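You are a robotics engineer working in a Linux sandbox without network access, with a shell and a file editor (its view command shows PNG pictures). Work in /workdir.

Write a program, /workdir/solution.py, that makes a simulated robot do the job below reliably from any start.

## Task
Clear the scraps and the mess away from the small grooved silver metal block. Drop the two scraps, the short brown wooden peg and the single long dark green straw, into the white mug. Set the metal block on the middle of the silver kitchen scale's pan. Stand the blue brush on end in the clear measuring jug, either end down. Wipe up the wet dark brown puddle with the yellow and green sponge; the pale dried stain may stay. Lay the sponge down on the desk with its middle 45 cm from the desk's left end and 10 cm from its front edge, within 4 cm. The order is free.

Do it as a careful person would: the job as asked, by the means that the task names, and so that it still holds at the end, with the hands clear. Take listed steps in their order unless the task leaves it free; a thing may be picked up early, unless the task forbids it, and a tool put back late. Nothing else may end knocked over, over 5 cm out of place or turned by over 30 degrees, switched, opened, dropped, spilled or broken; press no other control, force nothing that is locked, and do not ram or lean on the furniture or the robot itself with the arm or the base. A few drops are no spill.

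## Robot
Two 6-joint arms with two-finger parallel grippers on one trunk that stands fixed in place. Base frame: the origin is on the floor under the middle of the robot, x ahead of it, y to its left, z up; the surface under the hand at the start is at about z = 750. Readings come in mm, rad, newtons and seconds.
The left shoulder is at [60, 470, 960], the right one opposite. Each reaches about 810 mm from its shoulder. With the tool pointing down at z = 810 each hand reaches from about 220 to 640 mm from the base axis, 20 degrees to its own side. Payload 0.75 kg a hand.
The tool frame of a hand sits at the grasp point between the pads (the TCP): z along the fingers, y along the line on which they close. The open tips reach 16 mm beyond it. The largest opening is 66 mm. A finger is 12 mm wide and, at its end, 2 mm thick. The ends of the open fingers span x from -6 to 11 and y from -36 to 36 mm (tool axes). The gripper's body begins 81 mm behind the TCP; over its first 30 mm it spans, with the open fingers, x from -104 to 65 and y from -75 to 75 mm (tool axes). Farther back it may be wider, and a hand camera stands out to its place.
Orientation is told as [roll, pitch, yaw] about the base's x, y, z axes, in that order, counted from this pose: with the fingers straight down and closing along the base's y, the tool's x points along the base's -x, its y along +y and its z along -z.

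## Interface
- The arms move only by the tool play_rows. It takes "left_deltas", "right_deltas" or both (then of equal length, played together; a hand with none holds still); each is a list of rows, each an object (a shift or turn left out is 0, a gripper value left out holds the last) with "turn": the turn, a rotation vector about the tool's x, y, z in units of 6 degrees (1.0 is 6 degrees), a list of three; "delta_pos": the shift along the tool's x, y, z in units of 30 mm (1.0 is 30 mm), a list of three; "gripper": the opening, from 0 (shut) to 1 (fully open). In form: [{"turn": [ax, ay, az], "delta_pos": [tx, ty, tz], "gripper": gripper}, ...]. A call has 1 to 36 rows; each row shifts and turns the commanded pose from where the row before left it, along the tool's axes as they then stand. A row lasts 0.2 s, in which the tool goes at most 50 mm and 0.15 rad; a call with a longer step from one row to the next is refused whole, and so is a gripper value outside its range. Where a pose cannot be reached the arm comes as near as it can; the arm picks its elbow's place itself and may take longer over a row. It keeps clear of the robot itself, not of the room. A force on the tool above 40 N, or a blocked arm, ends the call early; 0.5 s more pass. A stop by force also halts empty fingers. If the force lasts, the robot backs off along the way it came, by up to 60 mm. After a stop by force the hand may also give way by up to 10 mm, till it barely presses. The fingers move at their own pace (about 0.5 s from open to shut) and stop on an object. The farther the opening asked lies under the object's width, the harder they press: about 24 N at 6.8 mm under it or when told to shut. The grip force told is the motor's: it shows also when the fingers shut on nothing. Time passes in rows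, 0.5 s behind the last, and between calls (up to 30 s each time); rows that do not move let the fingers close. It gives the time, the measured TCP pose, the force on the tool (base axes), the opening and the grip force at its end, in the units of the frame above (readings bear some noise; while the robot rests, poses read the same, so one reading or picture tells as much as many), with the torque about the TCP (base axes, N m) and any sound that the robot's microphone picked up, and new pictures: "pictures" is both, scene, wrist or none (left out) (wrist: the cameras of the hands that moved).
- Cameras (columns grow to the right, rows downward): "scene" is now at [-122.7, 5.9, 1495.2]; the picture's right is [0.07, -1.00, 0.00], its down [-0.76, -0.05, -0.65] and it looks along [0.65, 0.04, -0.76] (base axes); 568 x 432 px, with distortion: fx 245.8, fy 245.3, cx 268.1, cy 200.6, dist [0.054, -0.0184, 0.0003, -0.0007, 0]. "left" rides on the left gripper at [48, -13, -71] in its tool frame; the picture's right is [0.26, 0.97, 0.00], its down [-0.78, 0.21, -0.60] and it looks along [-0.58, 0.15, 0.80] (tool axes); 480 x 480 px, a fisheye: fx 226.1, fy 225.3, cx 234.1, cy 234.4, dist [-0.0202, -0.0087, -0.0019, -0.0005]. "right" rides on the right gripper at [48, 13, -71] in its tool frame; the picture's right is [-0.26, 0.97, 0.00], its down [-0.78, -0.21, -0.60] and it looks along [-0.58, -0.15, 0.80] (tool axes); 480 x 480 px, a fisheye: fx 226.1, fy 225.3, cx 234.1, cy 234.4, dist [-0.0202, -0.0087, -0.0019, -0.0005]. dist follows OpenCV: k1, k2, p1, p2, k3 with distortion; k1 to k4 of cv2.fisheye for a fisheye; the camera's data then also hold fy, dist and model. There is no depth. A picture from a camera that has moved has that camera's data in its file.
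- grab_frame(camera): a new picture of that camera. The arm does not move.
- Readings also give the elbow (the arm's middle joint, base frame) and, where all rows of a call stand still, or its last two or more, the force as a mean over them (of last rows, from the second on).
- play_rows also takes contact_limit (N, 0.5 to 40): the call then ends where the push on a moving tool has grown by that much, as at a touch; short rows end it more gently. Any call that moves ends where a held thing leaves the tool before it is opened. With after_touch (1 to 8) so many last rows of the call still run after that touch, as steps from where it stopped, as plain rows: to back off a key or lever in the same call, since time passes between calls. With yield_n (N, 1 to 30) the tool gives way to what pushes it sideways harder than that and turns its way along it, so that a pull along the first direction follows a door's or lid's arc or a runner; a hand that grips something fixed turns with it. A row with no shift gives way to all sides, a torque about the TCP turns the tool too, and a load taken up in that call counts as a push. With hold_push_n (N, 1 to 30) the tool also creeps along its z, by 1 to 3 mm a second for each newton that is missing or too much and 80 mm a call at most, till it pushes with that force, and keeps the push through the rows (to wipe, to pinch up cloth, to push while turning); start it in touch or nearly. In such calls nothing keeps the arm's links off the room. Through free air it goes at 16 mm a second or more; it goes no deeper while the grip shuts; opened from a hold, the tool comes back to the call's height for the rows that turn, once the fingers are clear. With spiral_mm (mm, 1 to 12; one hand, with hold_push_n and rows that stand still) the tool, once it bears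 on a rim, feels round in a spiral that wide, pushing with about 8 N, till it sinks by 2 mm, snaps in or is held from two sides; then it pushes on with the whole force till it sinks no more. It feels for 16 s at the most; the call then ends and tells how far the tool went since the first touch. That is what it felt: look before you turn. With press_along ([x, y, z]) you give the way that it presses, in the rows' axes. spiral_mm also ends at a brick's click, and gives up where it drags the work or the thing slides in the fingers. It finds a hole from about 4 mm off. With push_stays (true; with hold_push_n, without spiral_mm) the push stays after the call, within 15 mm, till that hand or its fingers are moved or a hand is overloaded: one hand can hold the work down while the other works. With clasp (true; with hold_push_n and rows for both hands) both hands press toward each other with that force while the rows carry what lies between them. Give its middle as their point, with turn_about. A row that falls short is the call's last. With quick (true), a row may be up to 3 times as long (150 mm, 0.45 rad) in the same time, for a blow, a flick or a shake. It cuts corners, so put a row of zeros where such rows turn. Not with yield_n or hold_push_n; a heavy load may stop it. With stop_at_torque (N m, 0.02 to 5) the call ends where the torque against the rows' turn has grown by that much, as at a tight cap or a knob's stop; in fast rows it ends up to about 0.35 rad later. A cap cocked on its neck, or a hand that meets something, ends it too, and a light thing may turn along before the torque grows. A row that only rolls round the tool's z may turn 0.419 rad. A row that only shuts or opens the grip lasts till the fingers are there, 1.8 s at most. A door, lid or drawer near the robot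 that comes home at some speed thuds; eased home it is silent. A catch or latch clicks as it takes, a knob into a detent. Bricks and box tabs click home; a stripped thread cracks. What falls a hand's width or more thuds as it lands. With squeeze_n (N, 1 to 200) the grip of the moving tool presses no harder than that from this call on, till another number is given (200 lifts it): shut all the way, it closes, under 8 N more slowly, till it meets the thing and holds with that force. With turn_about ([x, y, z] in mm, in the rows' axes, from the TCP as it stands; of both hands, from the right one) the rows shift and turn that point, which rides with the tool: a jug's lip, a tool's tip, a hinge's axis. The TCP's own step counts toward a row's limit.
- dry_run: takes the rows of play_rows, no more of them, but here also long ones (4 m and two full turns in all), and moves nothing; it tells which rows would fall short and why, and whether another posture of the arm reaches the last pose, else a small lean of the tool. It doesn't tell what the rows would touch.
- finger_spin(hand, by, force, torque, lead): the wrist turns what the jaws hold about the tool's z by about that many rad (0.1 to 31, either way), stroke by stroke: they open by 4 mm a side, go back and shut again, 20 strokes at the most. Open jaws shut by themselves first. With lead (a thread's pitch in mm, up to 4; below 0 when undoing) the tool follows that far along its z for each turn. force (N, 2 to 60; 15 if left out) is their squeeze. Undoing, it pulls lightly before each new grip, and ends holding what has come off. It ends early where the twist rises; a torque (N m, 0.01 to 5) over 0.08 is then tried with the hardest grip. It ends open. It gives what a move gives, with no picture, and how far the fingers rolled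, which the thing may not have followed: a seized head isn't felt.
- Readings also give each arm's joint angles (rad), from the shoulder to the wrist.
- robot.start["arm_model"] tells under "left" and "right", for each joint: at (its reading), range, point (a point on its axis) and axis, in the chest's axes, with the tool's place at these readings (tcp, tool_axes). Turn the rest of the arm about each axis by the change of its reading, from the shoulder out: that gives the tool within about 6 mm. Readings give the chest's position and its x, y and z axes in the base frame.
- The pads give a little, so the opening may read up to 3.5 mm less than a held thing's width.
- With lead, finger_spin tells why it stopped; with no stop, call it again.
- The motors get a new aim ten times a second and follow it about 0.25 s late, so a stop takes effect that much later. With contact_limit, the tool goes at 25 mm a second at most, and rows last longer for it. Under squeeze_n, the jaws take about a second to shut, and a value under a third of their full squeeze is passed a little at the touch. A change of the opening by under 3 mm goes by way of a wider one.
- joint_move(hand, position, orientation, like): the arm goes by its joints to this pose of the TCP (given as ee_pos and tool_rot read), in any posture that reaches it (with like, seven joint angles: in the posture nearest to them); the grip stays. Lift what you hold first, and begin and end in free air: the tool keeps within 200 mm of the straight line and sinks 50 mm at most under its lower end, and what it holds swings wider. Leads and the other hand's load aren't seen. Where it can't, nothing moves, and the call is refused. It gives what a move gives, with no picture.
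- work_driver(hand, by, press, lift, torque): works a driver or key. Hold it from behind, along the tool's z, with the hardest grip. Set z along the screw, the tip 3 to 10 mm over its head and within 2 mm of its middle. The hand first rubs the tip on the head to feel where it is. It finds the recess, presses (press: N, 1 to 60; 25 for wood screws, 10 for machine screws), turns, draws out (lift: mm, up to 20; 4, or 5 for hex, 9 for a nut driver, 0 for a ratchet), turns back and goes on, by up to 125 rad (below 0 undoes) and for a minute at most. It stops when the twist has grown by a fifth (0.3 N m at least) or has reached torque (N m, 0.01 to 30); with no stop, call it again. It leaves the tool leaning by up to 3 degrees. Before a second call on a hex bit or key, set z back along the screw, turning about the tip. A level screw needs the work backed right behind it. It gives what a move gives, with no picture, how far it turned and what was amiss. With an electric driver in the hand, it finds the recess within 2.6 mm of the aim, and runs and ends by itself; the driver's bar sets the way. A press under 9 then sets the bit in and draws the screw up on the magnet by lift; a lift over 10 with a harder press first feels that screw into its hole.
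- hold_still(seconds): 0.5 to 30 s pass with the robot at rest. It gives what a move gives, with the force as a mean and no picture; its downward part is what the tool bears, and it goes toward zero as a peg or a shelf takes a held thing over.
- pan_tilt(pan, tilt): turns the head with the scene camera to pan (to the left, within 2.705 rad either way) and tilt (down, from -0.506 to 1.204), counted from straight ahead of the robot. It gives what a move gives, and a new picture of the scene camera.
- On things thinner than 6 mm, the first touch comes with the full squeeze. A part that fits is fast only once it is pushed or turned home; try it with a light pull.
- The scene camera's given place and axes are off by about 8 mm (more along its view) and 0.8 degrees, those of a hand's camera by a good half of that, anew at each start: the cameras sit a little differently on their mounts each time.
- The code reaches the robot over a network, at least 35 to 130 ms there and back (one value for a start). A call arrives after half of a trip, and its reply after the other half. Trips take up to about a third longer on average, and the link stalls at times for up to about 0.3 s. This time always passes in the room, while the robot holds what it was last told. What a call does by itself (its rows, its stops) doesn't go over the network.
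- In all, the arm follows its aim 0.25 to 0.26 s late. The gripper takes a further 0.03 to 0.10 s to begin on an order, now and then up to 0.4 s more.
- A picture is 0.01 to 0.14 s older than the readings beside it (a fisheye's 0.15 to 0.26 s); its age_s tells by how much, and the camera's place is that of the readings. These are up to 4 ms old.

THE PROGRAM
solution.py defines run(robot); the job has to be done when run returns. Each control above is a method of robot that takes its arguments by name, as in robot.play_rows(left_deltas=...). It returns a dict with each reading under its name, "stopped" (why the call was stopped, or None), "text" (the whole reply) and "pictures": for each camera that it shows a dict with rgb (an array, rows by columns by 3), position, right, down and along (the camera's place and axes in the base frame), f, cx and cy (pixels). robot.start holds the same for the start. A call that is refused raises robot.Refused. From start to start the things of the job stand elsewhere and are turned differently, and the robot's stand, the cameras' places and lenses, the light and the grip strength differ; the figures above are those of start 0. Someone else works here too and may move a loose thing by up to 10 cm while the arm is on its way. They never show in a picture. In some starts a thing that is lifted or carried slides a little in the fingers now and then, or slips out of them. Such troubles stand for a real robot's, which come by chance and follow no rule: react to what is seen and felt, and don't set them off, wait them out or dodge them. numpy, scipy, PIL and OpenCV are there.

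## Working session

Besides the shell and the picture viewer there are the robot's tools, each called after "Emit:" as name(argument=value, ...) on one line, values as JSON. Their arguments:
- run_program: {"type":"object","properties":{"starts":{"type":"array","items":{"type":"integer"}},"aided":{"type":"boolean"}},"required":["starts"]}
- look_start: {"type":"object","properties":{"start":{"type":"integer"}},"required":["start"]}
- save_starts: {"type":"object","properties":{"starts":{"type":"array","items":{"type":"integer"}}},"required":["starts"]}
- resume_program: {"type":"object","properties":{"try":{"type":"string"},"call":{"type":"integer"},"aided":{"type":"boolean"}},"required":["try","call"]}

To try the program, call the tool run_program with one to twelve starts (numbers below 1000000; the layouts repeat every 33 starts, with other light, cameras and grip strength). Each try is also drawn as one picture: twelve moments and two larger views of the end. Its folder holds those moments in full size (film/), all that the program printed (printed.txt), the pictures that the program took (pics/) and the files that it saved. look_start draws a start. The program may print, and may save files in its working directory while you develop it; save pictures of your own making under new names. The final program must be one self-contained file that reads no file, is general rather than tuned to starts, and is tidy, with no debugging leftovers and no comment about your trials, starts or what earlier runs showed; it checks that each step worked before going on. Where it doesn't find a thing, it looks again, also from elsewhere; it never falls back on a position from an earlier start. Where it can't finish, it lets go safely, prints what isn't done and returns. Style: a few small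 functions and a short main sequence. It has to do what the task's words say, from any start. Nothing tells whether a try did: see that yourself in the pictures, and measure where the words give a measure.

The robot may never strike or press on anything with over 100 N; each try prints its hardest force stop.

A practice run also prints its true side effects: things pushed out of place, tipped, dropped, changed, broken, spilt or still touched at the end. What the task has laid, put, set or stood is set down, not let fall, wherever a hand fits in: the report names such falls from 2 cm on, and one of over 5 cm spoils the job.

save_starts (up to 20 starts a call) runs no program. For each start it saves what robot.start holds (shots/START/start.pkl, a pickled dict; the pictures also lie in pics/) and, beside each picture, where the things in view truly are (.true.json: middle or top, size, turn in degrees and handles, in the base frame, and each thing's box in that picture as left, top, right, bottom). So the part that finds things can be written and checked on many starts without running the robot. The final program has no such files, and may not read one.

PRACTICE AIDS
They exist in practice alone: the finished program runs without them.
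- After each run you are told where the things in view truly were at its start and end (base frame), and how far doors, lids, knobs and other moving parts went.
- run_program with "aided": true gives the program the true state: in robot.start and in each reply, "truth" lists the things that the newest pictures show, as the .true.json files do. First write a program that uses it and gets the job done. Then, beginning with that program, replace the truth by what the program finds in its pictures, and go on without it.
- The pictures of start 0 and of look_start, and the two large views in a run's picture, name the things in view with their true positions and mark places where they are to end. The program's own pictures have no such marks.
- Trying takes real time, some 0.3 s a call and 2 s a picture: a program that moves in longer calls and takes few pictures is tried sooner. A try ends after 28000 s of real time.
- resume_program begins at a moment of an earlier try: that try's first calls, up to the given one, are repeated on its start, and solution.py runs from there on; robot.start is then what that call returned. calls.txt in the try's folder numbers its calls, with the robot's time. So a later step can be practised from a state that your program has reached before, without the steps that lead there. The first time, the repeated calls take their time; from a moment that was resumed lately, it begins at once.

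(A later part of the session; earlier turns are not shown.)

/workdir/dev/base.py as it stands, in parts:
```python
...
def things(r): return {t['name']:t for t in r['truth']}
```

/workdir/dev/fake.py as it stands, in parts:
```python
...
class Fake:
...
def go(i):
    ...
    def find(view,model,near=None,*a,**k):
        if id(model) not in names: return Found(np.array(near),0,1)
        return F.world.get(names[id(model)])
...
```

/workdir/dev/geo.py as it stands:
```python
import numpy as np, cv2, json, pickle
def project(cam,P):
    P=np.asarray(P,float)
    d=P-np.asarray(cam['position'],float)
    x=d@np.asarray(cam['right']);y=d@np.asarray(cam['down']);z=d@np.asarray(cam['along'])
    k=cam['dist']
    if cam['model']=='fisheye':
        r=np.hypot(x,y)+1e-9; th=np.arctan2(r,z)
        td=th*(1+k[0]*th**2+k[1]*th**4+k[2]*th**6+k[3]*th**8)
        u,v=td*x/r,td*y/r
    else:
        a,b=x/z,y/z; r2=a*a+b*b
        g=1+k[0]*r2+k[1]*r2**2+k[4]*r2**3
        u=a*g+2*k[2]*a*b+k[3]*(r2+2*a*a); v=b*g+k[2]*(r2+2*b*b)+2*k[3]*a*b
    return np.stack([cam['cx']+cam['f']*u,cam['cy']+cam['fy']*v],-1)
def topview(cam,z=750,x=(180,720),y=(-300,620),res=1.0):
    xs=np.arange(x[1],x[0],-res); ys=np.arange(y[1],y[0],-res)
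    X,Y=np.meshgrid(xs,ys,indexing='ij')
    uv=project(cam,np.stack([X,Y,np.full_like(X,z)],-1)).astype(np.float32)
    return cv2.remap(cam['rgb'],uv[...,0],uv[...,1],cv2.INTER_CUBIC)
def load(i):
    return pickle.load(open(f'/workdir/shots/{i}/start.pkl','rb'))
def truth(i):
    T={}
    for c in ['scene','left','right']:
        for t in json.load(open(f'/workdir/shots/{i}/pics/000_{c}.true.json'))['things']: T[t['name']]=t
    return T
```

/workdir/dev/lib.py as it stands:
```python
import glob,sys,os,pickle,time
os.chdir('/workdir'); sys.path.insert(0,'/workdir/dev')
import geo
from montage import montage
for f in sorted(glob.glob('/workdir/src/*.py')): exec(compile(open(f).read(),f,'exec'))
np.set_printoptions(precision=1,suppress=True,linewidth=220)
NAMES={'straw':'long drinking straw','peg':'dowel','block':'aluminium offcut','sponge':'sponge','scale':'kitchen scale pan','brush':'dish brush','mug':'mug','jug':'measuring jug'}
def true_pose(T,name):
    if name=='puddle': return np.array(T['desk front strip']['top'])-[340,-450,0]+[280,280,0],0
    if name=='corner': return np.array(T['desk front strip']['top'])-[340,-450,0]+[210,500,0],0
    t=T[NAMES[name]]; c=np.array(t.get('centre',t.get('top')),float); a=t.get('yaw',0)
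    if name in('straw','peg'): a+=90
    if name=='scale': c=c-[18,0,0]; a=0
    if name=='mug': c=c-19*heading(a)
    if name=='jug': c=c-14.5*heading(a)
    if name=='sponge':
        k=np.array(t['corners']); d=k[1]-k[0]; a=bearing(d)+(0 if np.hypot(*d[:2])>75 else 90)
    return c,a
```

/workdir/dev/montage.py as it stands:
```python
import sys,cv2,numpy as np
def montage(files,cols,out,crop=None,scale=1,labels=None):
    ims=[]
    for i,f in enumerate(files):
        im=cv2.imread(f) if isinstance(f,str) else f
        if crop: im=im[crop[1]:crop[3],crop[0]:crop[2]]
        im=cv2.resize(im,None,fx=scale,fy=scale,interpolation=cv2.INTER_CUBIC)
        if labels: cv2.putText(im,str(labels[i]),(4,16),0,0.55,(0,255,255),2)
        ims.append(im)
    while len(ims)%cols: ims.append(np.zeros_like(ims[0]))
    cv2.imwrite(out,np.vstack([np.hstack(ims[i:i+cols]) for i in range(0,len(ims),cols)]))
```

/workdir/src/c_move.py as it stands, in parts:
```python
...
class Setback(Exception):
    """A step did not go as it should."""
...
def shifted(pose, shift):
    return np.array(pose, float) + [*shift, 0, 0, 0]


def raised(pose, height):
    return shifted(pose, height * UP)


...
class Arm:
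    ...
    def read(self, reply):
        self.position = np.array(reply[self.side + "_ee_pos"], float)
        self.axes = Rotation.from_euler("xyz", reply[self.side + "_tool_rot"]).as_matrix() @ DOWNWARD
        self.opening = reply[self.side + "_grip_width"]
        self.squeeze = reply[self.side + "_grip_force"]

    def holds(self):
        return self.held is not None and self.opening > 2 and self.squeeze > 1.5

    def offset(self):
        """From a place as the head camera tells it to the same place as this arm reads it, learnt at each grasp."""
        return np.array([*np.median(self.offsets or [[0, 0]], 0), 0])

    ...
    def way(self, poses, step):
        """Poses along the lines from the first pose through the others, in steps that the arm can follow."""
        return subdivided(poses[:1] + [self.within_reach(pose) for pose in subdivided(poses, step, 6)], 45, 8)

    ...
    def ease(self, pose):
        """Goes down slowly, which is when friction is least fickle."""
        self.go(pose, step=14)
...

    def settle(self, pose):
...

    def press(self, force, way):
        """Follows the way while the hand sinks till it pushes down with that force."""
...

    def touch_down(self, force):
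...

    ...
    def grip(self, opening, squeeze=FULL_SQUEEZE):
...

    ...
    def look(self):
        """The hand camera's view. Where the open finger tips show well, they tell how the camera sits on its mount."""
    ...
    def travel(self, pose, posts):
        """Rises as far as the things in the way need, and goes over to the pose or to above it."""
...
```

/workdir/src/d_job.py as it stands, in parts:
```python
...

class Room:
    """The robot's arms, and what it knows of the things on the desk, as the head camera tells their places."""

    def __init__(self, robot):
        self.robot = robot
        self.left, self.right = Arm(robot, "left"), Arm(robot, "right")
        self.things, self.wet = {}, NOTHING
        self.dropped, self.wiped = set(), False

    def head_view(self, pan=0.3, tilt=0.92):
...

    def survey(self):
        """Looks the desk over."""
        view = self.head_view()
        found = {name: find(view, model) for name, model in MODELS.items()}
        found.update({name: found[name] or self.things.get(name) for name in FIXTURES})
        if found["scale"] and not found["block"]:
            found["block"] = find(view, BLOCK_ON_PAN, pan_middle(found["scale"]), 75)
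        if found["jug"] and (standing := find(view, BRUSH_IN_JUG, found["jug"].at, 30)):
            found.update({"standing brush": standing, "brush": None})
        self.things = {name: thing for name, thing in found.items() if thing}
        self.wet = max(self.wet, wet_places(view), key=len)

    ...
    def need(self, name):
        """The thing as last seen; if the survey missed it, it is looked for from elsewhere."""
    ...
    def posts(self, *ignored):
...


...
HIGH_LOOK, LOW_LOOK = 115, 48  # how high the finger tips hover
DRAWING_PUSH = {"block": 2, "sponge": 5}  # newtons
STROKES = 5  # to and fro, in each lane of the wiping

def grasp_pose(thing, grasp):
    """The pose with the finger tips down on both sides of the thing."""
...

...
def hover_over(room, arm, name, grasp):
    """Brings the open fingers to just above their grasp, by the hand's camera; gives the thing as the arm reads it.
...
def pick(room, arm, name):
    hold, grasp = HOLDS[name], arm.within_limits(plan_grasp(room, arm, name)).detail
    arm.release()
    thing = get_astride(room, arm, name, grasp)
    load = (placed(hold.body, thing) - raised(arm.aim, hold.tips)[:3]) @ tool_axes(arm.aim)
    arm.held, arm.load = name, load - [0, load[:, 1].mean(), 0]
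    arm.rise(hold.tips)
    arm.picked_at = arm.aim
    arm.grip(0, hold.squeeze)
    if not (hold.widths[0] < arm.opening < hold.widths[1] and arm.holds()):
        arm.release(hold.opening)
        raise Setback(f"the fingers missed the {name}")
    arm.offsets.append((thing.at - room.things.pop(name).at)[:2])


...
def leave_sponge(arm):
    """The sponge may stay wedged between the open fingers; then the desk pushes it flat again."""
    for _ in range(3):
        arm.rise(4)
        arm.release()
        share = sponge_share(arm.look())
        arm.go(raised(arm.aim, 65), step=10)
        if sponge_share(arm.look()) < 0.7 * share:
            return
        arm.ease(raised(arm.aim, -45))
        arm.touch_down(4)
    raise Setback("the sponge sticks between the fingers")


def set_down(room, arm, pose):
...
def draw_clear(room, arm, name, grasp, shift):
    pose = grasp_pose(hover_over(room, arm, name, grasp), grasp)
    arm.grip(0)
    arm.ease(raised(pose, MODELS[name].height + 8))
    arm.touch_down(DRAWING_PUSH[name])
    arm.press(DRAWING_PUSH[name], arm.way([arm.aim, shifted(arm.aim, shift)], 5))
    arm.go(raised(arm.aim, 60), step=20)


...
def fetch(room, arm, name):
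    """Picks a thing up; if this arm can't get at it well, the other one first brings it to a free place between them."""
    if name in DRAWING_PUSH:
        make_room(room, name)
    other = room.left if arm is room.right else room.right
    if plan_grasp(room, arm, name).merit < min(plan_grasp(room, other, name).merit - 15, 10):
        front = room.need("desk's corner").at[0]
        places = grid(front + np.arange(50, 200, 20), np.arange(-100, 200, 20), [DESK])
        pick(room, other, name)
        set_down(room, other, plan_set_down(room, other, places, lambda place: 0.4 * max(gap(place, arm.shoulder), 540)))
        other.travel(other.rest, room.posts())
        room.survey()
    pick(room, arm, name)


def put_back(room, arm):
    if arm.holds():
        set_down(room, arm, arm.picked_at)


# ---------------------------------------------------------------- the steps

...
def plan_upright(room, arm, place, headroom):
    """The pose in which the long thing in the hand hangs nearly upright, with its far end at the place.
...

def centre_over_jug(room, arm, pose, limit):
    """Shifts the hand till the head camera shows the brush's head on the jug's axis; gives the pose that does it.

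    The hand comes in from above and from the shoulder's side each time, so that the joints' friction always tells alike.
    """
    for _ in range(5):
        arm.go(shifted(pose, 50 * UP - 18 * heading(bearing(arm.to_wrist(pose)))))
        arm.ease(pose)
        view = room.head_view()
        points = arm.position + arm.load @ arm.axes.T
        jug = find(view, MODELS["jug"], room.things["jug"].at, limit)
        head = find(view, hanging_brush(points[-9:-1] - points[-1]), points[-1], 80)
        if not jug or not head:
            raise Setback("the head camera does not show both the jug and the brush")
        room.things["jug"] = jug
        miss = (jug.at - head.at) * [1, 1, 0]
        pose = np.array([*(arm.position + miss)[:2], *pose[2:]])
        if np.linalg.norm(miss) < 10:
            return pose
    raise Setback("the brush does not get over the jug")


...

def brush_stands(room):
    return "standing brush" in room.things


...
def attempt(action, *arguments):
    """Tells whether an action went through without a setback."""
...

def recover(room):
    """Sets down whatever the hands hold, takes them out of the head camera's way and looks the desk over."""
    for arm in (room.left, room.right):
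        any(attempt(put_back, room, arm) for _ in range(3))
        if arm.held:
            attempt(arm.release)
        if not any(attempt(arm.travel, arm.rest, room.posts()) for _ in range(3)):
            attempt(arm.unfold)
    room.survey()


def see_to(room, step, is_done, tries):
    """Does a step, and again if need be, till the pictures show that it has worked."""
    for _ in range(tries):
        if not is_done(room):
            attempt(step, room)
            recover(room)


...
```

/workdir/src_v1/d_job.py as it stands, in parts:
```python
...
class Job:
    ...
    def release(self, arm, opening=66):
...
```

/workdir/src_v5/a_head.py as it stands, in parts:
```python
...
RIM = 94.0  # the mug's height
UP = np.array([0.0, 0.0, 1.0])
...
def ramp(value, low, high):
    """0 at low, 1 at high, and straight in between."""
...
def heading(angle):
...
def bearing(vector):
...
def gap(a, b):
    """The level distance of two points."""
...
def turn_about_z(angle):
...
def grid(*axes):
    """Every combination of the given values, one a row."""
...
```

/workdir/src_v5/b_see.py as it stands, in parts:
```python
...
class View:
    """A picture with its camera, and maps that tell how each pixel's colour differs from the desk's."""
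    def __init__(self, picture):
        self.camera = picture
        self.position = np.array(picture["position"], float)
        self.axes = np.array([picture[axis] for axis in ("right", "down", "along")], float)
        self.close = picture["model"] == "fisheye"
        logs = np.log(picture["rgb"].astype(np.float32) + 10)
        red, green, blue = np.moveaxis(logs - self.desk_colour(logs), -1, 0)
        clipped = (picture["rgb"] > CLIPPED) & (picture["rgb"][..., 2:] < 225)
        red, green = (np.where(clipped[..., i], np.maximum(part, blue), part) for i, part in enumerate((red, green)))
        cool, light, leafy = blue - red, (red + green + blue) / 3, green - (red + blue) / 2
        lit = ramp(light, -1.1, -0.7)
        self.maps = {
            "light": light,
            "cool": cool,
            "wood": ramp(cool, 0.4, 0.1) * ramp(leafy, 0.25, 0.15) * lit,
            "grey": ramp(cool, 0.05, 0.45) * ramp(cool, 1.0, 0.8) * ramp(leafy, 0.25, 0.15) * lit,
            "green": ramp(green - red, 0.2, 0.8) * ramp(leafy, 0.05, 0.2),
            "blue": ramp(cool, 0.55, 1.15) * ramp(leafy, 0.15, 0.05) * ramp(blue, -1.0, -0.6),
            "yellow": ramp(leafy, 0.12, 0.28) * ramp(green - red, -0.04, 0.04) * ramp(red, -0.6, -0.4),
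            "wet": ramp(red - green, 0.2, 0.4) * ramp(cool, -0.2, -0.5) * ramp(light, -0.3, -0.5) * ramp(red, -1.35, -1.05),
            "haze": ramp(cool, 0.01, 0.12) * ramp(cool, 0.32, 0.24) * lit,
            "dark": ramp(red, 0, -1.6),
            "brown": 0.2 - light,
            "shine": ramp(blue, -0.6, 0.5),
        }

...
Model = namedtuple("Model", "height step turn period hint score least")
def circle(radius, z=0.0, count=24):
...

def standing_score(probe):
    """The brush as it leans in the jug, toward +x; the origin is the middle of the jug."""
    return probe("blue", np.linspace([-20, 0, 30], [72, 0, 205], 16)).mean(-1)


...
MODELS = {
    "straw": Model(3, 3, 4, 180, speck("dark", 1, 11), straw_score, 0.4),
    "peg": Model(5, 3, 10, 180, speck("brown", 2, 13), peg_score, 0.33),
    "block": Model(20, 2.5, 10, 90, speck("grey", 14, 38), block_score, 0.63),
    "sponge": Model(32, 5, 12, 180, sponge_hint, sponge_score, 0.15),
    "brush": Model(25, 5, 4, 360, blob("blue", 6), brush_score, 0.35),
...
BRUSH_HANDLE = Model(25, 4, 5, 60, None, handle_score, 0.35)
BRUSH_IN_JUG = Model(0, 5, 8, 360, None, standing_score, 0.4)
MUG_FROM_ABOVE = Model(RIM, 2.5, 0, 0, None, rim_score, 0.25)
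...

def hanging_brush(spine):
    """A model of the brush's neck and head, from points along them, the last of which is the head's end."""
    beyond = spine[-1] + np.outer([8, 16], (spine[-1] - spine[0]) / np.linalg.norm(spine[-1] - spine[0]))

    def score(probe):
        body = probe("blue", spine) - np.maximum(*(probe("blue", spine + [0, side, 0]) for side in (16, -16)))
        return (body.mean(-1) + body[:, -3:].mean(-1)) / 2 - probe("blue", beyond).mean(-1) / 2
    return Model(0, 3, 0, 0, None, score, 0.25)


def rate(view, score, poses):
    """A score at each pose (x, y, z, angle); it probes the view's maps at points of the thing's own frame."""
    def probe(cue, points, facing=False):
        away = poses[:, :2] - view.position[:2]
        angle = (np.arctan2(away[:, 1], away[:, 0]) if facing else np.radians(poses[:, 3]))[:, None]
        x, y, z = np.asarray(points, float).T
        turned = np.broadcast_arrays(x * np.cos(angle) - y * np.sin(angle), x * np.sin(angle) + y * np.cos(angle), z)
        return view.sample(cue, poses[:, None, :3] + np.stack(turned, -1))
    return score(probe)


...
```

View /workdir/view/m.png

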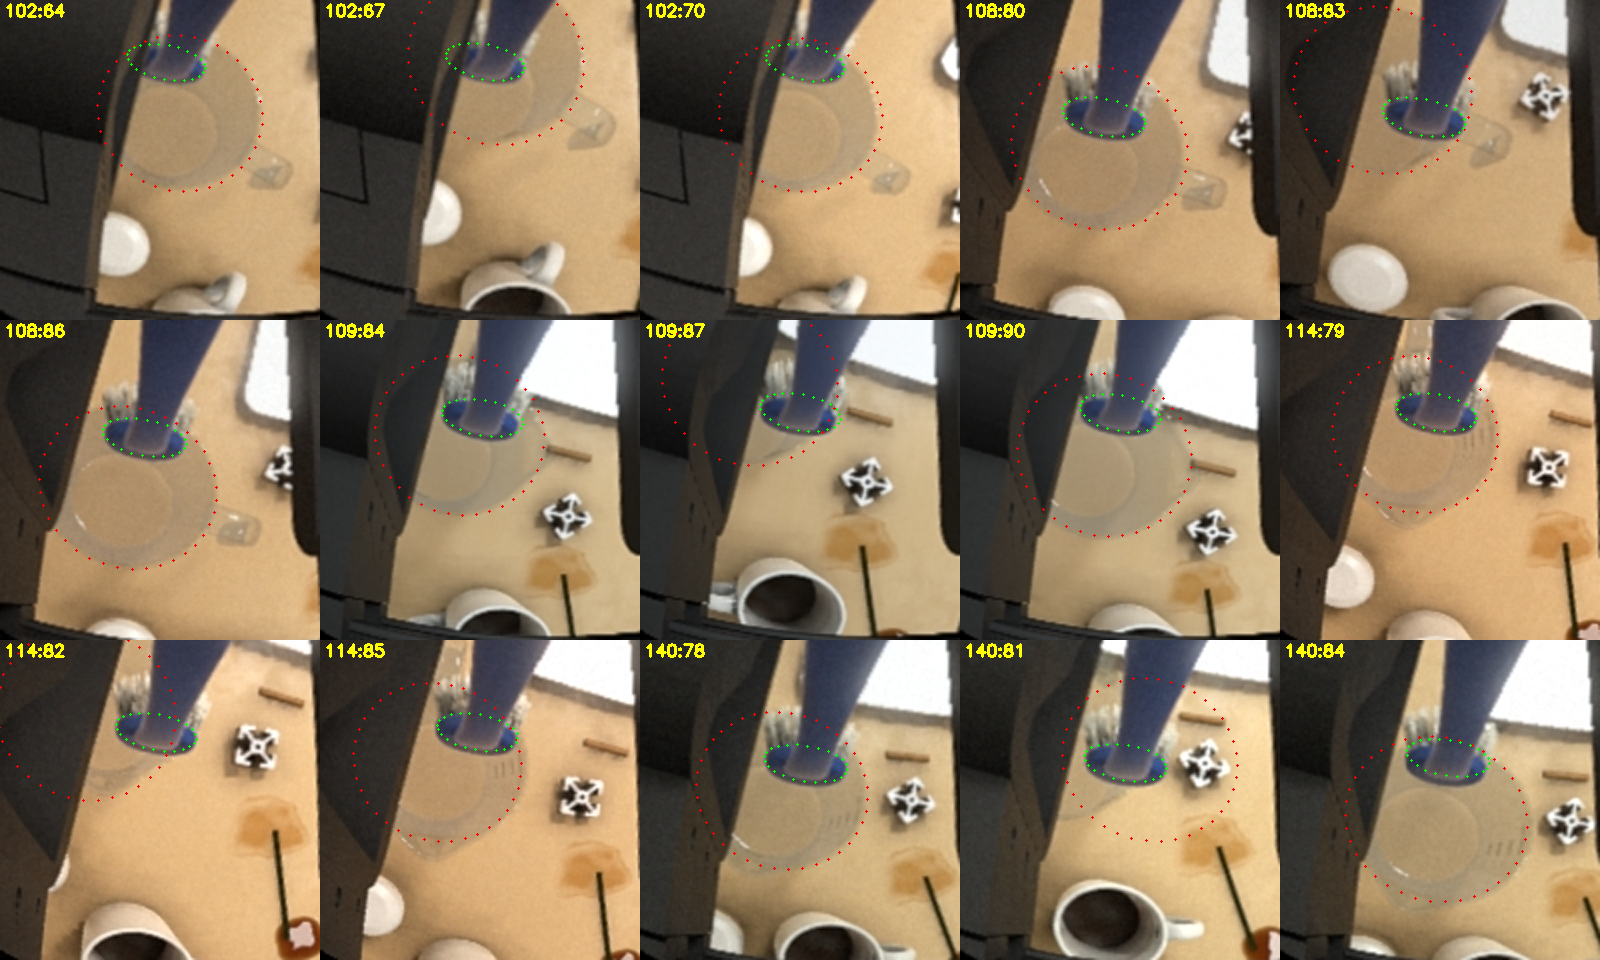

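```bash
cd /workdir; cp -r src src_v6; python - <<'E'
import re
p='src/b_see.py'; s=open(p).read()
s=s.replace('''            "dark": ramp(red, 0, -1.6),
''','''            "bare": ramp(cool, 0.35, 0.25) * ramp(abs(light), 0.6, 0.45),
            "dark": ramp(red, 0, -1.6),
''')
s=s.replace('''def standing_score(probe):''','''def mouth_score(probe):
    """The jug's rim from above, as far as the hand leaves it in view: its wall veils the desk a little."""
    rings = [circle(58 + margin, count=40) for margin in (-6, -2.5, 2.5, 6)]
    veil = [probe("cool", ring) - probe("light", ring) for ring in rings]
    in_view = np.min([probe("bare", ring) for ring in rings], 0)
    return (in_view * np.clip((np.minimum(*veil[:2]) - np.maximum(*veil[2:])) / 0.05, -1, 1)).mean(-1)


def head_score(probe):
    """The blue disc of the brush's head, as the hand sees it along the handle, with the bristles toward +x."""
    def tint(margin):
        return ramp(probe("cool", circle(1, count=16)[4:13] * [10 + margin, 22 + margin, 0] - [8, 0, 0]), 0.2, 0.9).mean(-1)
    return (tint(-5) + tint(-2) - tint(2) - tint(6)) / 2


def standing_score(probe):''')
a=s.index('def hanging_brush'); b=s.index('def rate(')
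s=s[:a]+s[b:]
s=s.replace('''BRUSH_IN_JUG = Model''','''BRUSH_HEAD = Model(0, 3, 0, 0, None, head_score, 0.28)
JUG_FROM_ABOVE = Model(145, 3, 0, 0, None, mouth_score, 0.25)
BRUSH_IN_JUG = Model''')
open(p,'w').write(s)

p='src/d_job.py'; s=open(p).read()
a=s.index('def centre_over_jug'); b=s.index('def brush_stands')
s=s[:a]+'''def hang_over_jug(room, arm):
    """Hangs the brush over the jug, following that if it has been moved; gives the pose that stands it on the jug's bottom.

    The hand's camera looks down along the brush, from a little to one side, where the fingers hide less of the jug.
    """
    for ahead, aside in ((25, 20), (40, 35), (15, 45), (45, 10)):
        jug = room.need("jug")
        pose = shifted(plan_upright(room, arm, jug.at + 4 * UP, 175), arm.offset())
        if arm.aim[4] > -45:
            arm.travel([*raised(pose, 80)[:4], 0, 0], room.posts())
        spy = shifted(pose, turn_about_z(pose[3]) @ [-ahead, -aside, 175])
        arm.travel(raised(spy, 28), room.posts())
        arm.settle(spy)
        room.things["jug"] = find(room.head_view(), MODELS["jug"], jug.at) or jug
        view = arm.look()
        mouth = find(view, JUG_FROM_ABOVE, jug.at + arm.offset(), 55)
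        head = find(view, BRUSH_HEAD, arm.position + arm.axes @ arm.load[-3], 50, pose[3] + 180)
        if mouth and head and gap(room.things["jug"].at, jug.at) < 15:
            return np.array([*(arm.position + mouth.at - head.at)[:2], *pose[2:]])
    raise Setback("the hand's camera does not show both the jug and the brush")


def stand_brush(room):
    arm = room.left
    room.need("jug")
    fetch(room, arm, "brush")
    pose = hang_over_jug(room, arm)
    arm.settle(raised(pose, 165))
    arm.ease(raised(pose, 110))
    if not find(room.head_view(), MODELS["jug"], room.things["jug"].at, 8):
        raise Setback("the brush has caught on the jug")
    arm.ease(raised(pose, 60))
    arm.ease(raised(pose, 22))
    arm.touch_down(4)
    arm.release()
    arm.go(shifted(arm.aim, -110 * arm.aim_axes[:, 2]), step=10)


'''+s[b:]

s=s.replace('''        self.things = {name: thing for name, thing in found.items() if thing}
''','''        for name in self.dropped:
            if found[name] and gap(sight_line(view, found[name].at, RIM), found["mug"].at) < 50:
                found[name] = None
        self.things = {name: thing for name, thing in found.items() if thing}
''')
s=s.replace('''class Room:''','''def sight_line(view, place, height):
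    """Where the line of sight to a place passes at that height above it."""
    return place + (view.position - place) * height / (view.position[2] - place[2])


class Room:''')
s=s.replace('''        """Looks the desk over."""''','''        """Looks the desk over. A scrap that shows through the mug's mouth lies inside, not behind it."""''')
s=s.replace("< 0.7 * share","< 0.82 * share")

s=s.replace('''DRAWING_PUSH = {"block": 2, "sponge": 5}  # newtons
''','''DRAWING = {"block": (2, 0), "sponge": (4, 15)}  # the push in newtons, and how far behind the middle it bears
''')
s=s.replace('''    pose = grasp_pose(hover_over(room, arm, name, grasp), grasp)
    arm.grip(0)
    arm.ease(raised(pose, MODELS[name].height + 8))
    arm.touch_down(DRAWING_PUSH[name])
    arm.press(DRAWING_PUSH[name], arm.way([arm.aim, shifted(arm.aim, shift)], 5))
''','''    push, behind = DRAWING[name]
    pose = shifted(grasp_pose(hover_over(room, arm, name, grasp), grasp), -behind * heading(bearing(shift)))
    arm.grip(0)
    arm.ease(raised(pose, MODELS[name].height + 8))
    arm.touch_down(push)
    arm.press(push, arm.way([arm.aim, shifted(arm.aim, shift)], 5))
''')
s=s.replace("if name in DRAWING_PUSH:","if name in DRAWING:")
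s=s.replace('''    if arm.holds():
        set_down(room, arm, arm.picked_at)
''','''    if arm.holds():
        set_down(room, arm, arm.picked_at)
    elif arm.held:
        arm.release()
''')
a=s.index('def recover'); b=s.index('def see_to')
s=s[:a]+'''def persist(arm, action, *arguments):
    """Tries a move of the arm twice, and once more after unfolding the arm."""
    if not any(attempt(action, *arguments) for _ in range(2)) and attempt(arm.unfold):
        attempt(action, *arguments)


def recover(room):
    """Sets down whatever the hands hold, takes them out of the head camera's way and looks the desk over."""
    for arm in (room.left, room.right):
        persist(arm, put_back, room, arm)
        persist(arm, arm.travel, arm.rest, room.posts())
    room.survey()


'''+s[b:]
s=s.replace('''    arm.release()
    thing = get_astride''','''    put_back(room, arm)
    arm.release()
    thing = get_astride''')
open(p,'w').write(s)
E
cat dev/fake.py | head -120
```

```text
"""kinematic dry test of the whole flow on true layouts"""
from lib import *
from kin import Kin
from t_plan import true_room,true_posts
import lib
G=lib.__dict__
class Fake:
    class Refused(Exception): pass
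    def __init__(s,i):
        s.i=i; s.start=geo.load(i); s.K={h:Kin(s.start,h) for h in('left','right')}; s.q={h:s.K[h].at.copy() for h in s.K}
        s.P={h:(np.array(s.start[h+'_ee_pos']),Rotation.from_euler('xyz',s.start[h+'_tool_rot']).as_matrix()@np.diag([-1.,1,-1])) for h in s.K}
        s.w={h:66. for h in s.K}; s.held={h:None for h in s.K}; s.log=[]; s.n=0; s.t=0; s.room=None
        s.world={n:t for n,t in true_room(i)[0].things.items()}; s.wet=True; s.margin=(999,); s.rate=(0,); s.near=(999,)
    def reply(s,text=''):
        r={'text':text,'stopped':None,'pictures':{k:None for k in('scene','left','right')}}; s.n+=1
        for h in s.K:
            r[h+'_ee_pos']=s.P[h][0].copy(); r[h+'_tool_rot']=Rotation.from_matrix(s.P[h][1]@np.diag([-1.,1,-1])).as_euler('xyz'); r[h+'_grip_width']=s.w[h]; r[h+'_grip_force']=(8 if s.held[h]=='sponge' else 33) if s.held[h] else 0
        return r
    def pan_tilt(s,**k): return s.reply()
    grab_frame=hold_still=pan_tilt
    def play_rows(s,hold_push_n=None,squeeze_n=None,press_along=None,**k):
        h=list(k)[0].split('_')[0]; rows=k[h+'_deltas']; assert 1<=len(rows)<=36; arm=getattr(s.room,h); s.t+=.5+.2*len(rows)
        for row in rows:
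            p,R=s.P[h]; d=np.array(row.get('delta_pos',[0,0,0]))*30; w=np.radians(np.array(row.get('turn',[0,0,0]))*6)
            assert np.linalg.norm(d)<=50 and np.linalg.norm(w)<=.15
            p=p+R@d; R=R@Rotation.from_rotvec(w).as_matrix()
            if hold_push_n:
                low=(p+np.vstack([FINGER_TIPS,arm.load])@R.T)[:,2].min()-(768 if np.abs(p-s.world['scale'].at)[:2].max()<80 else 750)
                if s.w[h]==0: low-=MODELS[s.drag].height; s.world[s.drag]=moved(s.world[s.drag],R@d*[1,1,0])
                p=p-UP*np.clip(low,0,.4*hold_push_n)
                if s.held[h]=='sponge' and d.any(): s.wet=False
            q,e=s.K[h].ik(p,R,s.q[h]); m=np.degrees(np.minimum(q-s.K[h].rng[:,0],s.K[h].rng[:,1]-q))
            s.margin=min(s.margin,(round(m.min()),int(m.argmin())+1,s.n,s.held[h] or '-')); s.rate=max(s.rate,(round(np.degrees(abs(q-s.q[h]).max())),s.n,s.held[h] or '-'))
            if e>2: s.log.append(f'ik{s.n}:{e:.0f}')
            s.q[h]=q; s.P[h]=(p,R)
            if 'gripper' in row:
                if row['gripper']==0 and not arm.held: s.w[h]=0; s.drag=min(('block','sponge'),key=lambda n:gap(s.world[n].at,p)); s.log.append(f'drag{s.n} '+s.drag)
                elif row['gripper']==0:
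                    n=min((n for n in HOLDS if n in s.world),key=lambda n:gap(placed([-85*(n=='brush'),0,0],s.world[n]),p)); s.held[h]=n; s.w[h]=np.mean(HOLDS[n].widths); t=s.world.pop(n); s.was=(moved(t,-R[:,1]*((t.at-p)@R[:,1])*[1,1,0]),p,R)
                else:
                    s.w[h]=row['gripper']*66; n=s.held[h]; s.held[h]=None
                    if n:
                        t,p0,R0=s.was; at=p+R@R0.T@(t.at-p0); a=bearing(R@R0.T@heading(t.angle))
                        if n=='brush' and p[2]>850: s.world['standing brush']=s.world['jug']
                        elif p[2]<825: s.world[n]=Found(np.array([*at[:2],768 if at[2]>760 else 750]),a,1)
        return s.reply()
def go(i):
    F=Fake(i); names={id(m):n for n,m in MODELS.items()}; names.update({id(BLOCK_ON_PAN):'block',id(BRUSH_HANDLE):'brush',id(BRUSH_IN_JUG):'standing brush',id(MUG_FROM_ABOVE):'mug',id(MUG_FROM_CLOSE):'mug'})
    def find(view,model,near=None,*a,**k):
        if id(model) not in names: return Found(np.array(near),0,1)
        return F.world.get(names[id(model)])
    G['find']=find; G['View']=lambda p:None; G['sponge_share']=lambda v:1/(1+F.P['left'][0][2]+F.P['right'][0][2]-1780)**2; G['Arm'].look=lambda s:F.pan_tilt()
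    c=true_pose(geo.truth(i),'puddle')[0]; W=grid(np.arange(-27,28,3),np.arange(-27,28,3),[0]); W=W[np.hypot(*W[:,:2].T)<27]+[c[0],c[1],750]
    G['wet_places']=lambda v:W if F.wet else NOTHING
    G['print']=lambda *a:F.log.append(f'#{F.n} '+' '.join(map(str,a)))
    R0=G.setdefault('Room0',G['Room'])
    def mk(robot): F.room=R0(robot); return F.room
    G['Room']=mk; t=time.time(); G['run'](F); G['Room']=R0
    return f'{i:2d} calls {F.n} t {F.t:.0f} cpu {time.time()-t:.0f} margin {F.margin} rate {F.rate} {F.log[:5]}'
if __name__=='__main__':
    from multiprocessing import Pool
    with Pool(2) as p:
        for l in p.imap(go,[int(a) for a in sys.argv[1:]] or range(33)): print(l,flush=True)
```

```bash
cd /workdir; (timeout 900 python dev/fake.py 0 3 8 19 22 25 30) 2>&1 | cut -c1-200; grep -an "peg\|PRINT\|STOP" runs/028_start107/notes.txt | cut -c1-150 | head -70
```

```text
 0 calls 179 t 276 cpu 3 margin (15, 2, 13, '-') rate (12, 177, '-') ['#179 All done.']
 3 calls 190 t 298 cpu 6 margin (12, 2, 36, '-') rate (18, 1, '-') ['drag89 sponge', '#190 All done.']
 8 calls 181 t 301 cpu 3 margin (9, 2, 102, '-') rate (15, 71, 'straw') ['#181 All done.']
19 calls 217 t 335 cpu 7 margin (12, 2, 37, '-') rate (13, 28, '-') ['drag115 sponge', '#217 All done.']
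22 calls 216 t 336 cpu 7 margin (14, 2, 37, '-') rate (11, 214, '-') ['drag114 sponge', '#216 All done.']
25 calls 178 t 281 cpu 3 margin (12, 2, 13, '-') rate (12, 176, '-') ['#178 All done.']
30 calls 204 t 308 cpu 4 margin (10, 2, 38, '-') rate (11, 202, '-') ['#204 All done.']
2:   #3 sfind peg  [364.2  38.2 750. ] 2.67 0.41
12:#3 SURVEY t 6.8 ['block', 'brush', 'peg', 'sponge', 'straw'] wet 205
25:#25 STOP stopped in row 2 (left hand): the force on the tool passed its limit at 40 N (the readings are from after the stop); the commanded pose is
26:PRINT #25 the left arm was stopped in row 2 (left hand): the force on the tool passed its limit at 40 N (the readings are from after the stop); the
29:   #35 sfind peg  [364.2  38.2 750. ] 2.17 0.41
39:#35 SURVEY t 71.5 ['block', 'brush', 'peg', 'sponge', 'straw'] wet 209
54:   #66 sfind peg  [364.1  36.9 750. ] 4.0 0.42
64:#66 SURVEY t 131.7 ['block', 'brush', 'peg', 'sponge', 'straw'] wet 209
71:PRINT #78 the fingers do not get down beside the block
73:   #81 sfind peg  [364.1  37.4 750. ] 5.33 0.44
83:#81 SURVEY t 165.2 ['block', 'brush', 'peg', 'sponge', 'straw'] wet 209
94:PRINT #93 the fingers do not get down beside the block
96:   #96 sfind peg  [364.1  37.5 750. ] 5.5 0.43
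106:#96 SURVEY t 197.6 ['block', 'brush', 'peg', 'sponge', 'straw'] wet 209
117:PRINT #108 the fingers do not get down beside the block
119:   #111 sfind peg  [363.9  38.2 750. ] 2.0 0.43
129:#111 SURVEY t 231.1 ['block', 'brush', 'peg', 'sponge', 'straw'] wet 212
134:   #115 wfind peg  [371.   40.7 750. ] -0.5 0.55 d [3.  9.5]
136:   #118 wfind peg  [391.5  28.9 750. ] -6.0 0.6 d [ 20.5 -11.9]
138:   #121 wfind peg NONE [428.    4.2 750. ] 2.5 0.31 d [ 36.5 -24.6]
139:PRINT #121 the left hand's camera does not show the thing where it was
141:   #124 sfind peg NONE [336.1 186.9 750. ] -51.17 0.17
152:   #125 sfind peg NONE [420.9 299.5 750. ] 24.17 0.13
153:   #126 sfind peg NONE [340.8 192.9 750. ] -51.67 0.16
155:   #129 wfind peg NONE [411.6 280.1 750. ] 39.17 0.23
157:   #132 wfind peg NONE [551.  313.9 750. ] 6.17 0.22
158:   #135 wfind peg NONE [428.8   0.2 750. ] 0.83 0.12
159:PRINT #135 the peg is nowhere to be seen
161:   #136 sfind peg NONE [340.4 177.  750. ] -49.17 0.1
172:   #137 sfind peg NONE [329.7 180.8 750. ] -53.67 0.16
173:   #138 sfind peg NONE [400.4 278.2 750. ] -88.83 0.14
175:   #141 wfind peg NONE [410.2 280.5 750. ] 39.0 0.23
177:   #144 wfind peg NONE [566.  311.4 750. ] -16.0 0.22
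178:   #147 wfind peg NONE [428.4  -1.  750. ] 0.83 0.13
179:PRINT #147 the peg is nowhere to be seen
181:   #148 sfind peg NONE [343.  175.6 750. ] -45.33 0.17
192:   #149 sfind peg NONE [291.4  72.9 750. ] 30.83 0.16
193:   #150 sfind peg NONE [399.2 278.6 750. ] -91.0 0.17
195:   #153 wfind peg NONE [409.6 280.1 750. ] 37.67 0.23
197:   #156 wfind peg NONE [569.2 310.7 750. ] -20.17 0.2
198:   #159 wfind peg NONE [428.   0. 750.] 0.83 0.14
199:PRINT #159 the peg is nowhere to be seen
201:   #160 sfind peg NONE [333.8 188.1 750. ] -55.0 0.16
225:   #190 sfind peg NONE [357.7 184.3 750. ] 29.17 0.12
259:   #250 sfind peg NONE [297.4  32.8 750. ] -54.5 0.15
306:   #269 sfind peg NONE [313.2 172.  750. ] 34.5 0.11
331:PRINT #307 the fingers missed the sponge
333:   #310 sfind peg NONE [355.4 184.1 750. ] 27.33 0.1
360:#352 STOP stopped in row 6 (left hand): the force on the tool passed its limit at 40 N (the readings are from after the stop); the commanded pose 
361:PRINT #352 the left arm was stopped in row 6 (left hand): the force on the tool passed its limit at 40 N (the readings are from after the stop); t
368:   #372 sfind peg NONE [357.5 184.7 750. ] 22.17 0.11
411:   #386 sfind peg NONE [318.2 175.7 750. ] 50.83 0.1
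446:   #460 sfind peg NONE [354.1 183.5 750. ] 27.5 0.11
465:PRINT #490 the fingers do not get down beside the sponge
467:   #493 sfind peg NONE [325.2 182.2 750. ] 52.0 0.1
490:#511 STOP stopped in row 9 (left hand): the held thing left the tool; the commanded pose is now the measured one
491:PRINT #511 the left arm was stopped in row 9 (left hand): the held thing left the tool; the commanded pose is now the measured one
493:   #514 sfind peg NONE [357.5 184.3 750. ] 28.5 0.11
527:   #555 sfind peg NONE [295.8 -12.3 750. ] 21.0 0.16
552:   #588 sfind peg NONE [295.5 -12.4 750. ] 21.33 0.16
564:   #589 sfind peg NONE [285.4 -17.8 750. ] 23.83 0.19
565:   #590 sfind peg NONE [296.6 -12.4 750. ] 24.83 0.16
567:   #593 wfind peg NONE [406.8 279.  750. ] 42.17 0.22
569:   #596 wfind peg NONE [537.9 309.7 750. ] 19.5 0.21
571:   #599 wfind peg NONE [373.8 178.3 750. ] 32.83 0.09
572:PRINT #599 the peg is nowhere to be seen
574:   #600 sfind peg NONE [294.6 -12.9 750. ] 22.33 0.18
586:   #601 sfind peg NONE [288.6 -16.1 750. ] 23.5 0.22
587:   #602 sfind peg NONE [294.5 -14.1 750. ] 27.17 0.17
589:   #605 wfind peg NONE [408.1 279.5 750. ] 42.83 0.23
```

```bash
cd /workdir; python - <<'E'
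import pickle,cv2,sys
sys.path.insert(0,'dev')
from montage import montage
L=pickle.load(open('runs/028_start107/log.pkl','rb'))
ims=[];lab=[]
for i in (121,124,135):
    for n,p in L[i][2]['pictures'].items():
        im=p['rgb'][...,::-1].copy()
        if n=='scene': im=cv2.resize(im[120:240,260:380],(480,480),interpolation=cv2.INTER_CUBIC)
        ims.append(im); lab.append(str(i))
    print([ (t['name'],t['centre'],t.get('yaw')) for t in L[i][2]['truth'] if t['name'] in('dowel','kitchen scale')])
montage(ims,3,'view/m.png',labels=lab)
E
```

```text
[('dowel', [418.0, -12.0, 755.0], 90.0), ('kitchen scale', [380.0, -110.0, 759.0], -90.0)]
[('dowel', [418.0, -12.0, 755.0], 90.0)]
[('dowel', [418.0, -12.0, 755.0], 90.0)]
```

View /workdir/view/m.png

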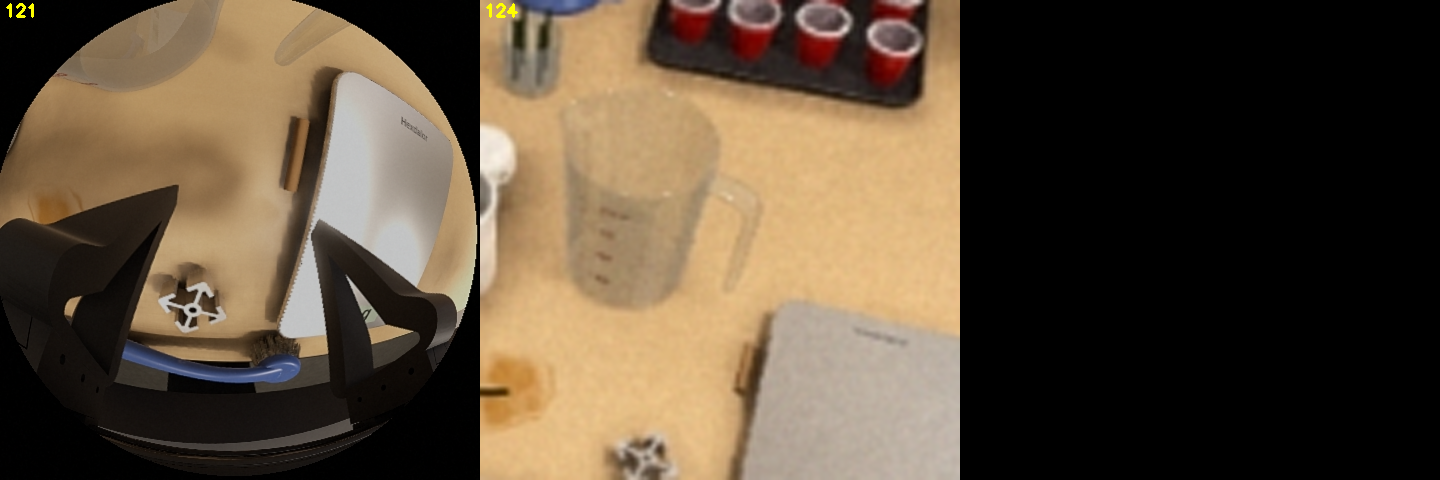

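```bash
cd /workdir; cat > dev/t_peg2.py <<'E'
from lib import *
def feats(v,f):
    pose=np.array([[*(f.at+5*UP),f.angle]]); out=[]
    for cue in ('cool','light'):
        out.append([rate(v,lambda p:p(cue,grid([-16,-8,0,8,16],[y],[0])).mean(-1),pose)[0] for y in (-14,-9,-6,-3,0,3,6,9,14)])
    return np.array(out)
np.set_printoptions(precision=2,suppress=True,linewidth=220)
M=MODELS['peg']._replace(least=-1)
for d,calls in (('028_start107',(115,118,121,129,132,135,593)),):
    L=pickle.load(open(f'runs/{d}/log.pkl','rb'))
    for c in calls:
        v=View(list(L[c][2]['pictures'].values())[0]); f=find(v,M)
        F=feats(v,f); print(c,f.at[:2].round(),round(f.score,2),F[0],F[1])
for d in ('028_start102','028_start108','028_start109','028_start114','028_start121'):
    L=pickle.load(open(f'runs/{d}/log.pkl','rb'))
    for l in open(f'runs/{d}/notes.txt'):
        if 'wfind peg' in l:
            c=int(l.split()[0][1:]); v=View(list(L[c][2]['pictures'].values())[0]); f=find(v,M)
            F=feats(v,f); print(d[-3:],c,f.at[:2].round(),round(f.score,2),F[0],F[1])
E
python dev/t_peg2.py
```

```text
115 [367.  32.] 0.55 [ 0.08  0.05 -0.22 -0.23 -0.4  -0.01  0.02  0.03  0.05] [ 0.08  0.02 -0.2  -0.22 -0.72 -0.32 -0.01  0.05  0.08]
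118 [387.  21.] 0.6 [ 0.08  0.06 -0.16 -0.28 -0.42 -0.18 -0.03 -0.01 -0.03] [ 0.08  0.01 -0.18 -0.31 -0.73 -0.78 -0.35 -0.08 -0.07]
121 [484. -30.] 0.2 [ 0.43  0.25  0.12 -0.02 -0.1  -0.09 -0.06 -0.05 -0.03] [ 0.29  0.07 -0.26 -0.38 -0.57 -0.45 -0.27 -0.12  0.  ]Traceback (most recent call last):
  File "/workdir/dev/t_peg2.py", line 12, in <module>
    v=View(list(L[c][2]['pictures'].values())[0]); f=find(v,M)
           ~~~~~~~~~~~~~~~~~~~~~~~~~~~~~~~~~~^^^
IndexError: list index out of range
```

```bash
cd /workdir; python - <<'E'
s=open('dev/t_peg2.py').read()
s=s.replace("View(list(L[c][2]['pictures'].values())[0])","pic(L,c)").replace("M=MODELS","def pic(L,c):\n    while not L[c][2].get('pictures'): c-=1\n    return View(list(L[c][2]['pictures'].values())[0])\nM=MODELS")
s=s.replace("        F=feats(v,f); print(c,","        if c in(121,135): g=find(v,M,np.array([425,-3,750]),15); F=feats(v,g); print('true',g.at[:2].round(),round(g.score,2),F[0],F[1])\n        F=feats(v,f); print(c,")
open('dev/t_peg2.py','w').write(s)
E
python dev/t_peg2.py
```

```text
115 [367.  32.] 0.55 [ 0.08  0.05 -0.22 -0.23 -0.4  -0.01  0.02  0.03  0.05] [ 0.08  0.02 -0.2  -0.22 -0.72 -0.32 -0.01  0.05  0.08]
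118 [387.  21.] 0.6 [ 0.08  0.06 -0.16 -0.28 -0.42 -0.18 -0.03 -0.01 -0.03] [ 0.08  0.01 -0.18 -0.31 -0.73 -0.78 -0.35 -0.08 -0.07]
true [414.  -4.] 0.34 [ 0.   -0.21 -0.27 -0.43  0.02  0.04  0.05  0.05  0.04] [-1.17 -0.31 -0.35 -0.9  -0.79 -0.21  0.03  0.06  0.07]
121 [484. -30.] 0.2 [ 0.43  0.25  0.12 -0.02 -0.1  -0.09 -0.06 -0.05 -0.03] [ 0.29  0.07 -0.26 -0.38 -0.57 -0.45 -0.27 -0.12  0.  ]
129 [403. 276.] 0.23 [ 0.2   0.18  0.1  -0.02 -0.09 -0.04 -0.03 -0.03 -0.03] [-0.14 -0.23 -0.4  -0.59 -0.61 -0.39 -0.27 -0.21 -0.16]
132 [542. 314.] 0.22 [ 0.41  0.3   0.09 -0.09 -0.1  -0.1  -0.09 -0.08 -0.07] [ 0.24  0.05 -0.27 -0.46 -0.42 -0.38 -0.31 -0.24 -0.16]
true [429.   0.] 0.12 [ 0.37  0.35  0.06 -0.4  -0.26 -0.23 -0.22 -0.08 -0.05] [-0.04 -0.16 -1.06 -1.4  -0.74 -0.48 -0.45 -0.26 -0.16]
135 [429.   0.] 0.12 [ 0.37  0.35  0.06 -0.4  -0.26 -0.23 -0.22 -0.08 -0.05] [-0.04 -0.16 -1.06 -1.4  -0.74 -0.48 -0.45 -0.26 -0.16]
593 [398. 276.] 0.22 [ 0.22  0.2   0.11 -0.04 -0.07 -0.04 -0.02 -0.01 -0.  ] [-0.12 -0.21 -0.38 -0.63 -0.56 -0.37 -0.23 -0.16 -0.12]
102 44 [419. -13.] 0.62 [ 0.01  0.03 -0.2  -0.19 -0.29 -0.02  0.03  0.02  0.  ] [ 0.04 -0.06 -0.27 -0.26 -0.65 -0.5  -0.12 -0.02  0.05]
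102 47 [418. -13.] 0.55 [ 0.02  0.   -0.16 -0.23 -0.27 -0.17 -0.03 -0.01  0.  ] [ 0.03 -0.06 -0.26 -0.23 -0.37 -0.53 -0.22 -0.06  0.02]
102 50 [417. -12.] 0.47 [ 0.02 -0.   -0.22 -0.27 -0.28 -0.14 -0.04 -0.02 -0.01] [ 0.02 -0.18 -0.48 -0.42 -0.48 -0.54 -0.38 -0.22 -0.13]
102 74 [415. -13.] 0.49 [ 0.03  0.01 -0.21 -0.22 -0.25 -0.12 -0.02 -0.    0.01] [ 0.06 -0.03 -0.29 -0.18 -0.31 -0.43 -0.16 -0.02  0.05]
102 77 [416. -13.] 0.37 [-0.01 -0.04 -0.17 -0.36 -0.34 -0.24 -0.09 -0.08 -0.07] [-0.03 -0.26 -0.53 -0.71 -0.67 -0.77 -0.67 -0.52 -0.37]
108 42 [362.  24.] 0.53 [ 0.03  0.02 -0.16 -0.23 -0.28 -0.16 -0.03 -0.02  0.02] [ 0.06 -0.03 -0.24 -0.22 -0.35 -0.46 -0.19 -0.03  0.06]
108 45 [361.  25.] 0.54 [ 0.02  0.   -0.28 -0.25 -0.31 -0.06 -0.03 -0.02 -0.01] [ 0.06 -0.08 -0.41 -0.29 -0.55 -0.46 -0.2  -0.09 -0.03]
109 114 [413.  25.] 0.6 [ 0.01  0.07 -0.17 -0.19 -0.28  0.03  0.04  0.04  0.01] [ 0.13  0.03 -0.2  -0.2  -0.63 -0.29 -0.01  0.05  0.08]
109 117 [412.  26.] 0.41 [ 0.07 -0.   -0.23 -0.29 -0.29 -0.07 -0.06 -0.06 -0.06] [ 0.03 -0.2  -0.49 -0.56 -0.79 -0.63 -0.44 -0.35 -0.31]
114 111 [418.  22.] 0.55 [ 0.    0.11 -0.15 -0.13 -0.21 -0.04  0.08  0.04  0.  ] [ 0.19  0.06 -0.21 -0.08 -0.32 -0.44 -0.04  0.1   0.16]
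114 114 [416.  24.] 0.5 [ 0.05  0.11 -0.21 -0.18 -0.28 -0.07  0.04  0.02  0.02] [ 0.2   0.   -0.41 -0.34 -0.54 -0.58 -0.32 -0.1  -0.01]
121 73 [358.  91.] 0.59 [ 0.04  0.07 -0.13 -0.17 -0.24 -0.02  0.04  0.04  0.  ] [ 0.07 -0.02 -0.25 -0.22 -0.5  -0.5  -0.11  0.01  0.08]
121 76 [365.  94.] 0.44 [ 0.05  0.03 -0.02 -0.27 -0.34 -0.27 -0.07 -0.08 -0.09] [ 0.07 -0.09 -0.25 -0.53 -0.62 -0.88 -0.61 -0.42 -0.32]
121 79 [365.  96.] 0.51 [ 0.07  0.03 -0.26 -0.31 -0.32 -0.06 -0.06 -0.07 -0.07] [ 0.06 -0.11 -0.45 -0.55 -0.85 -0.58 -0.39 -0.31 -0.29]
```

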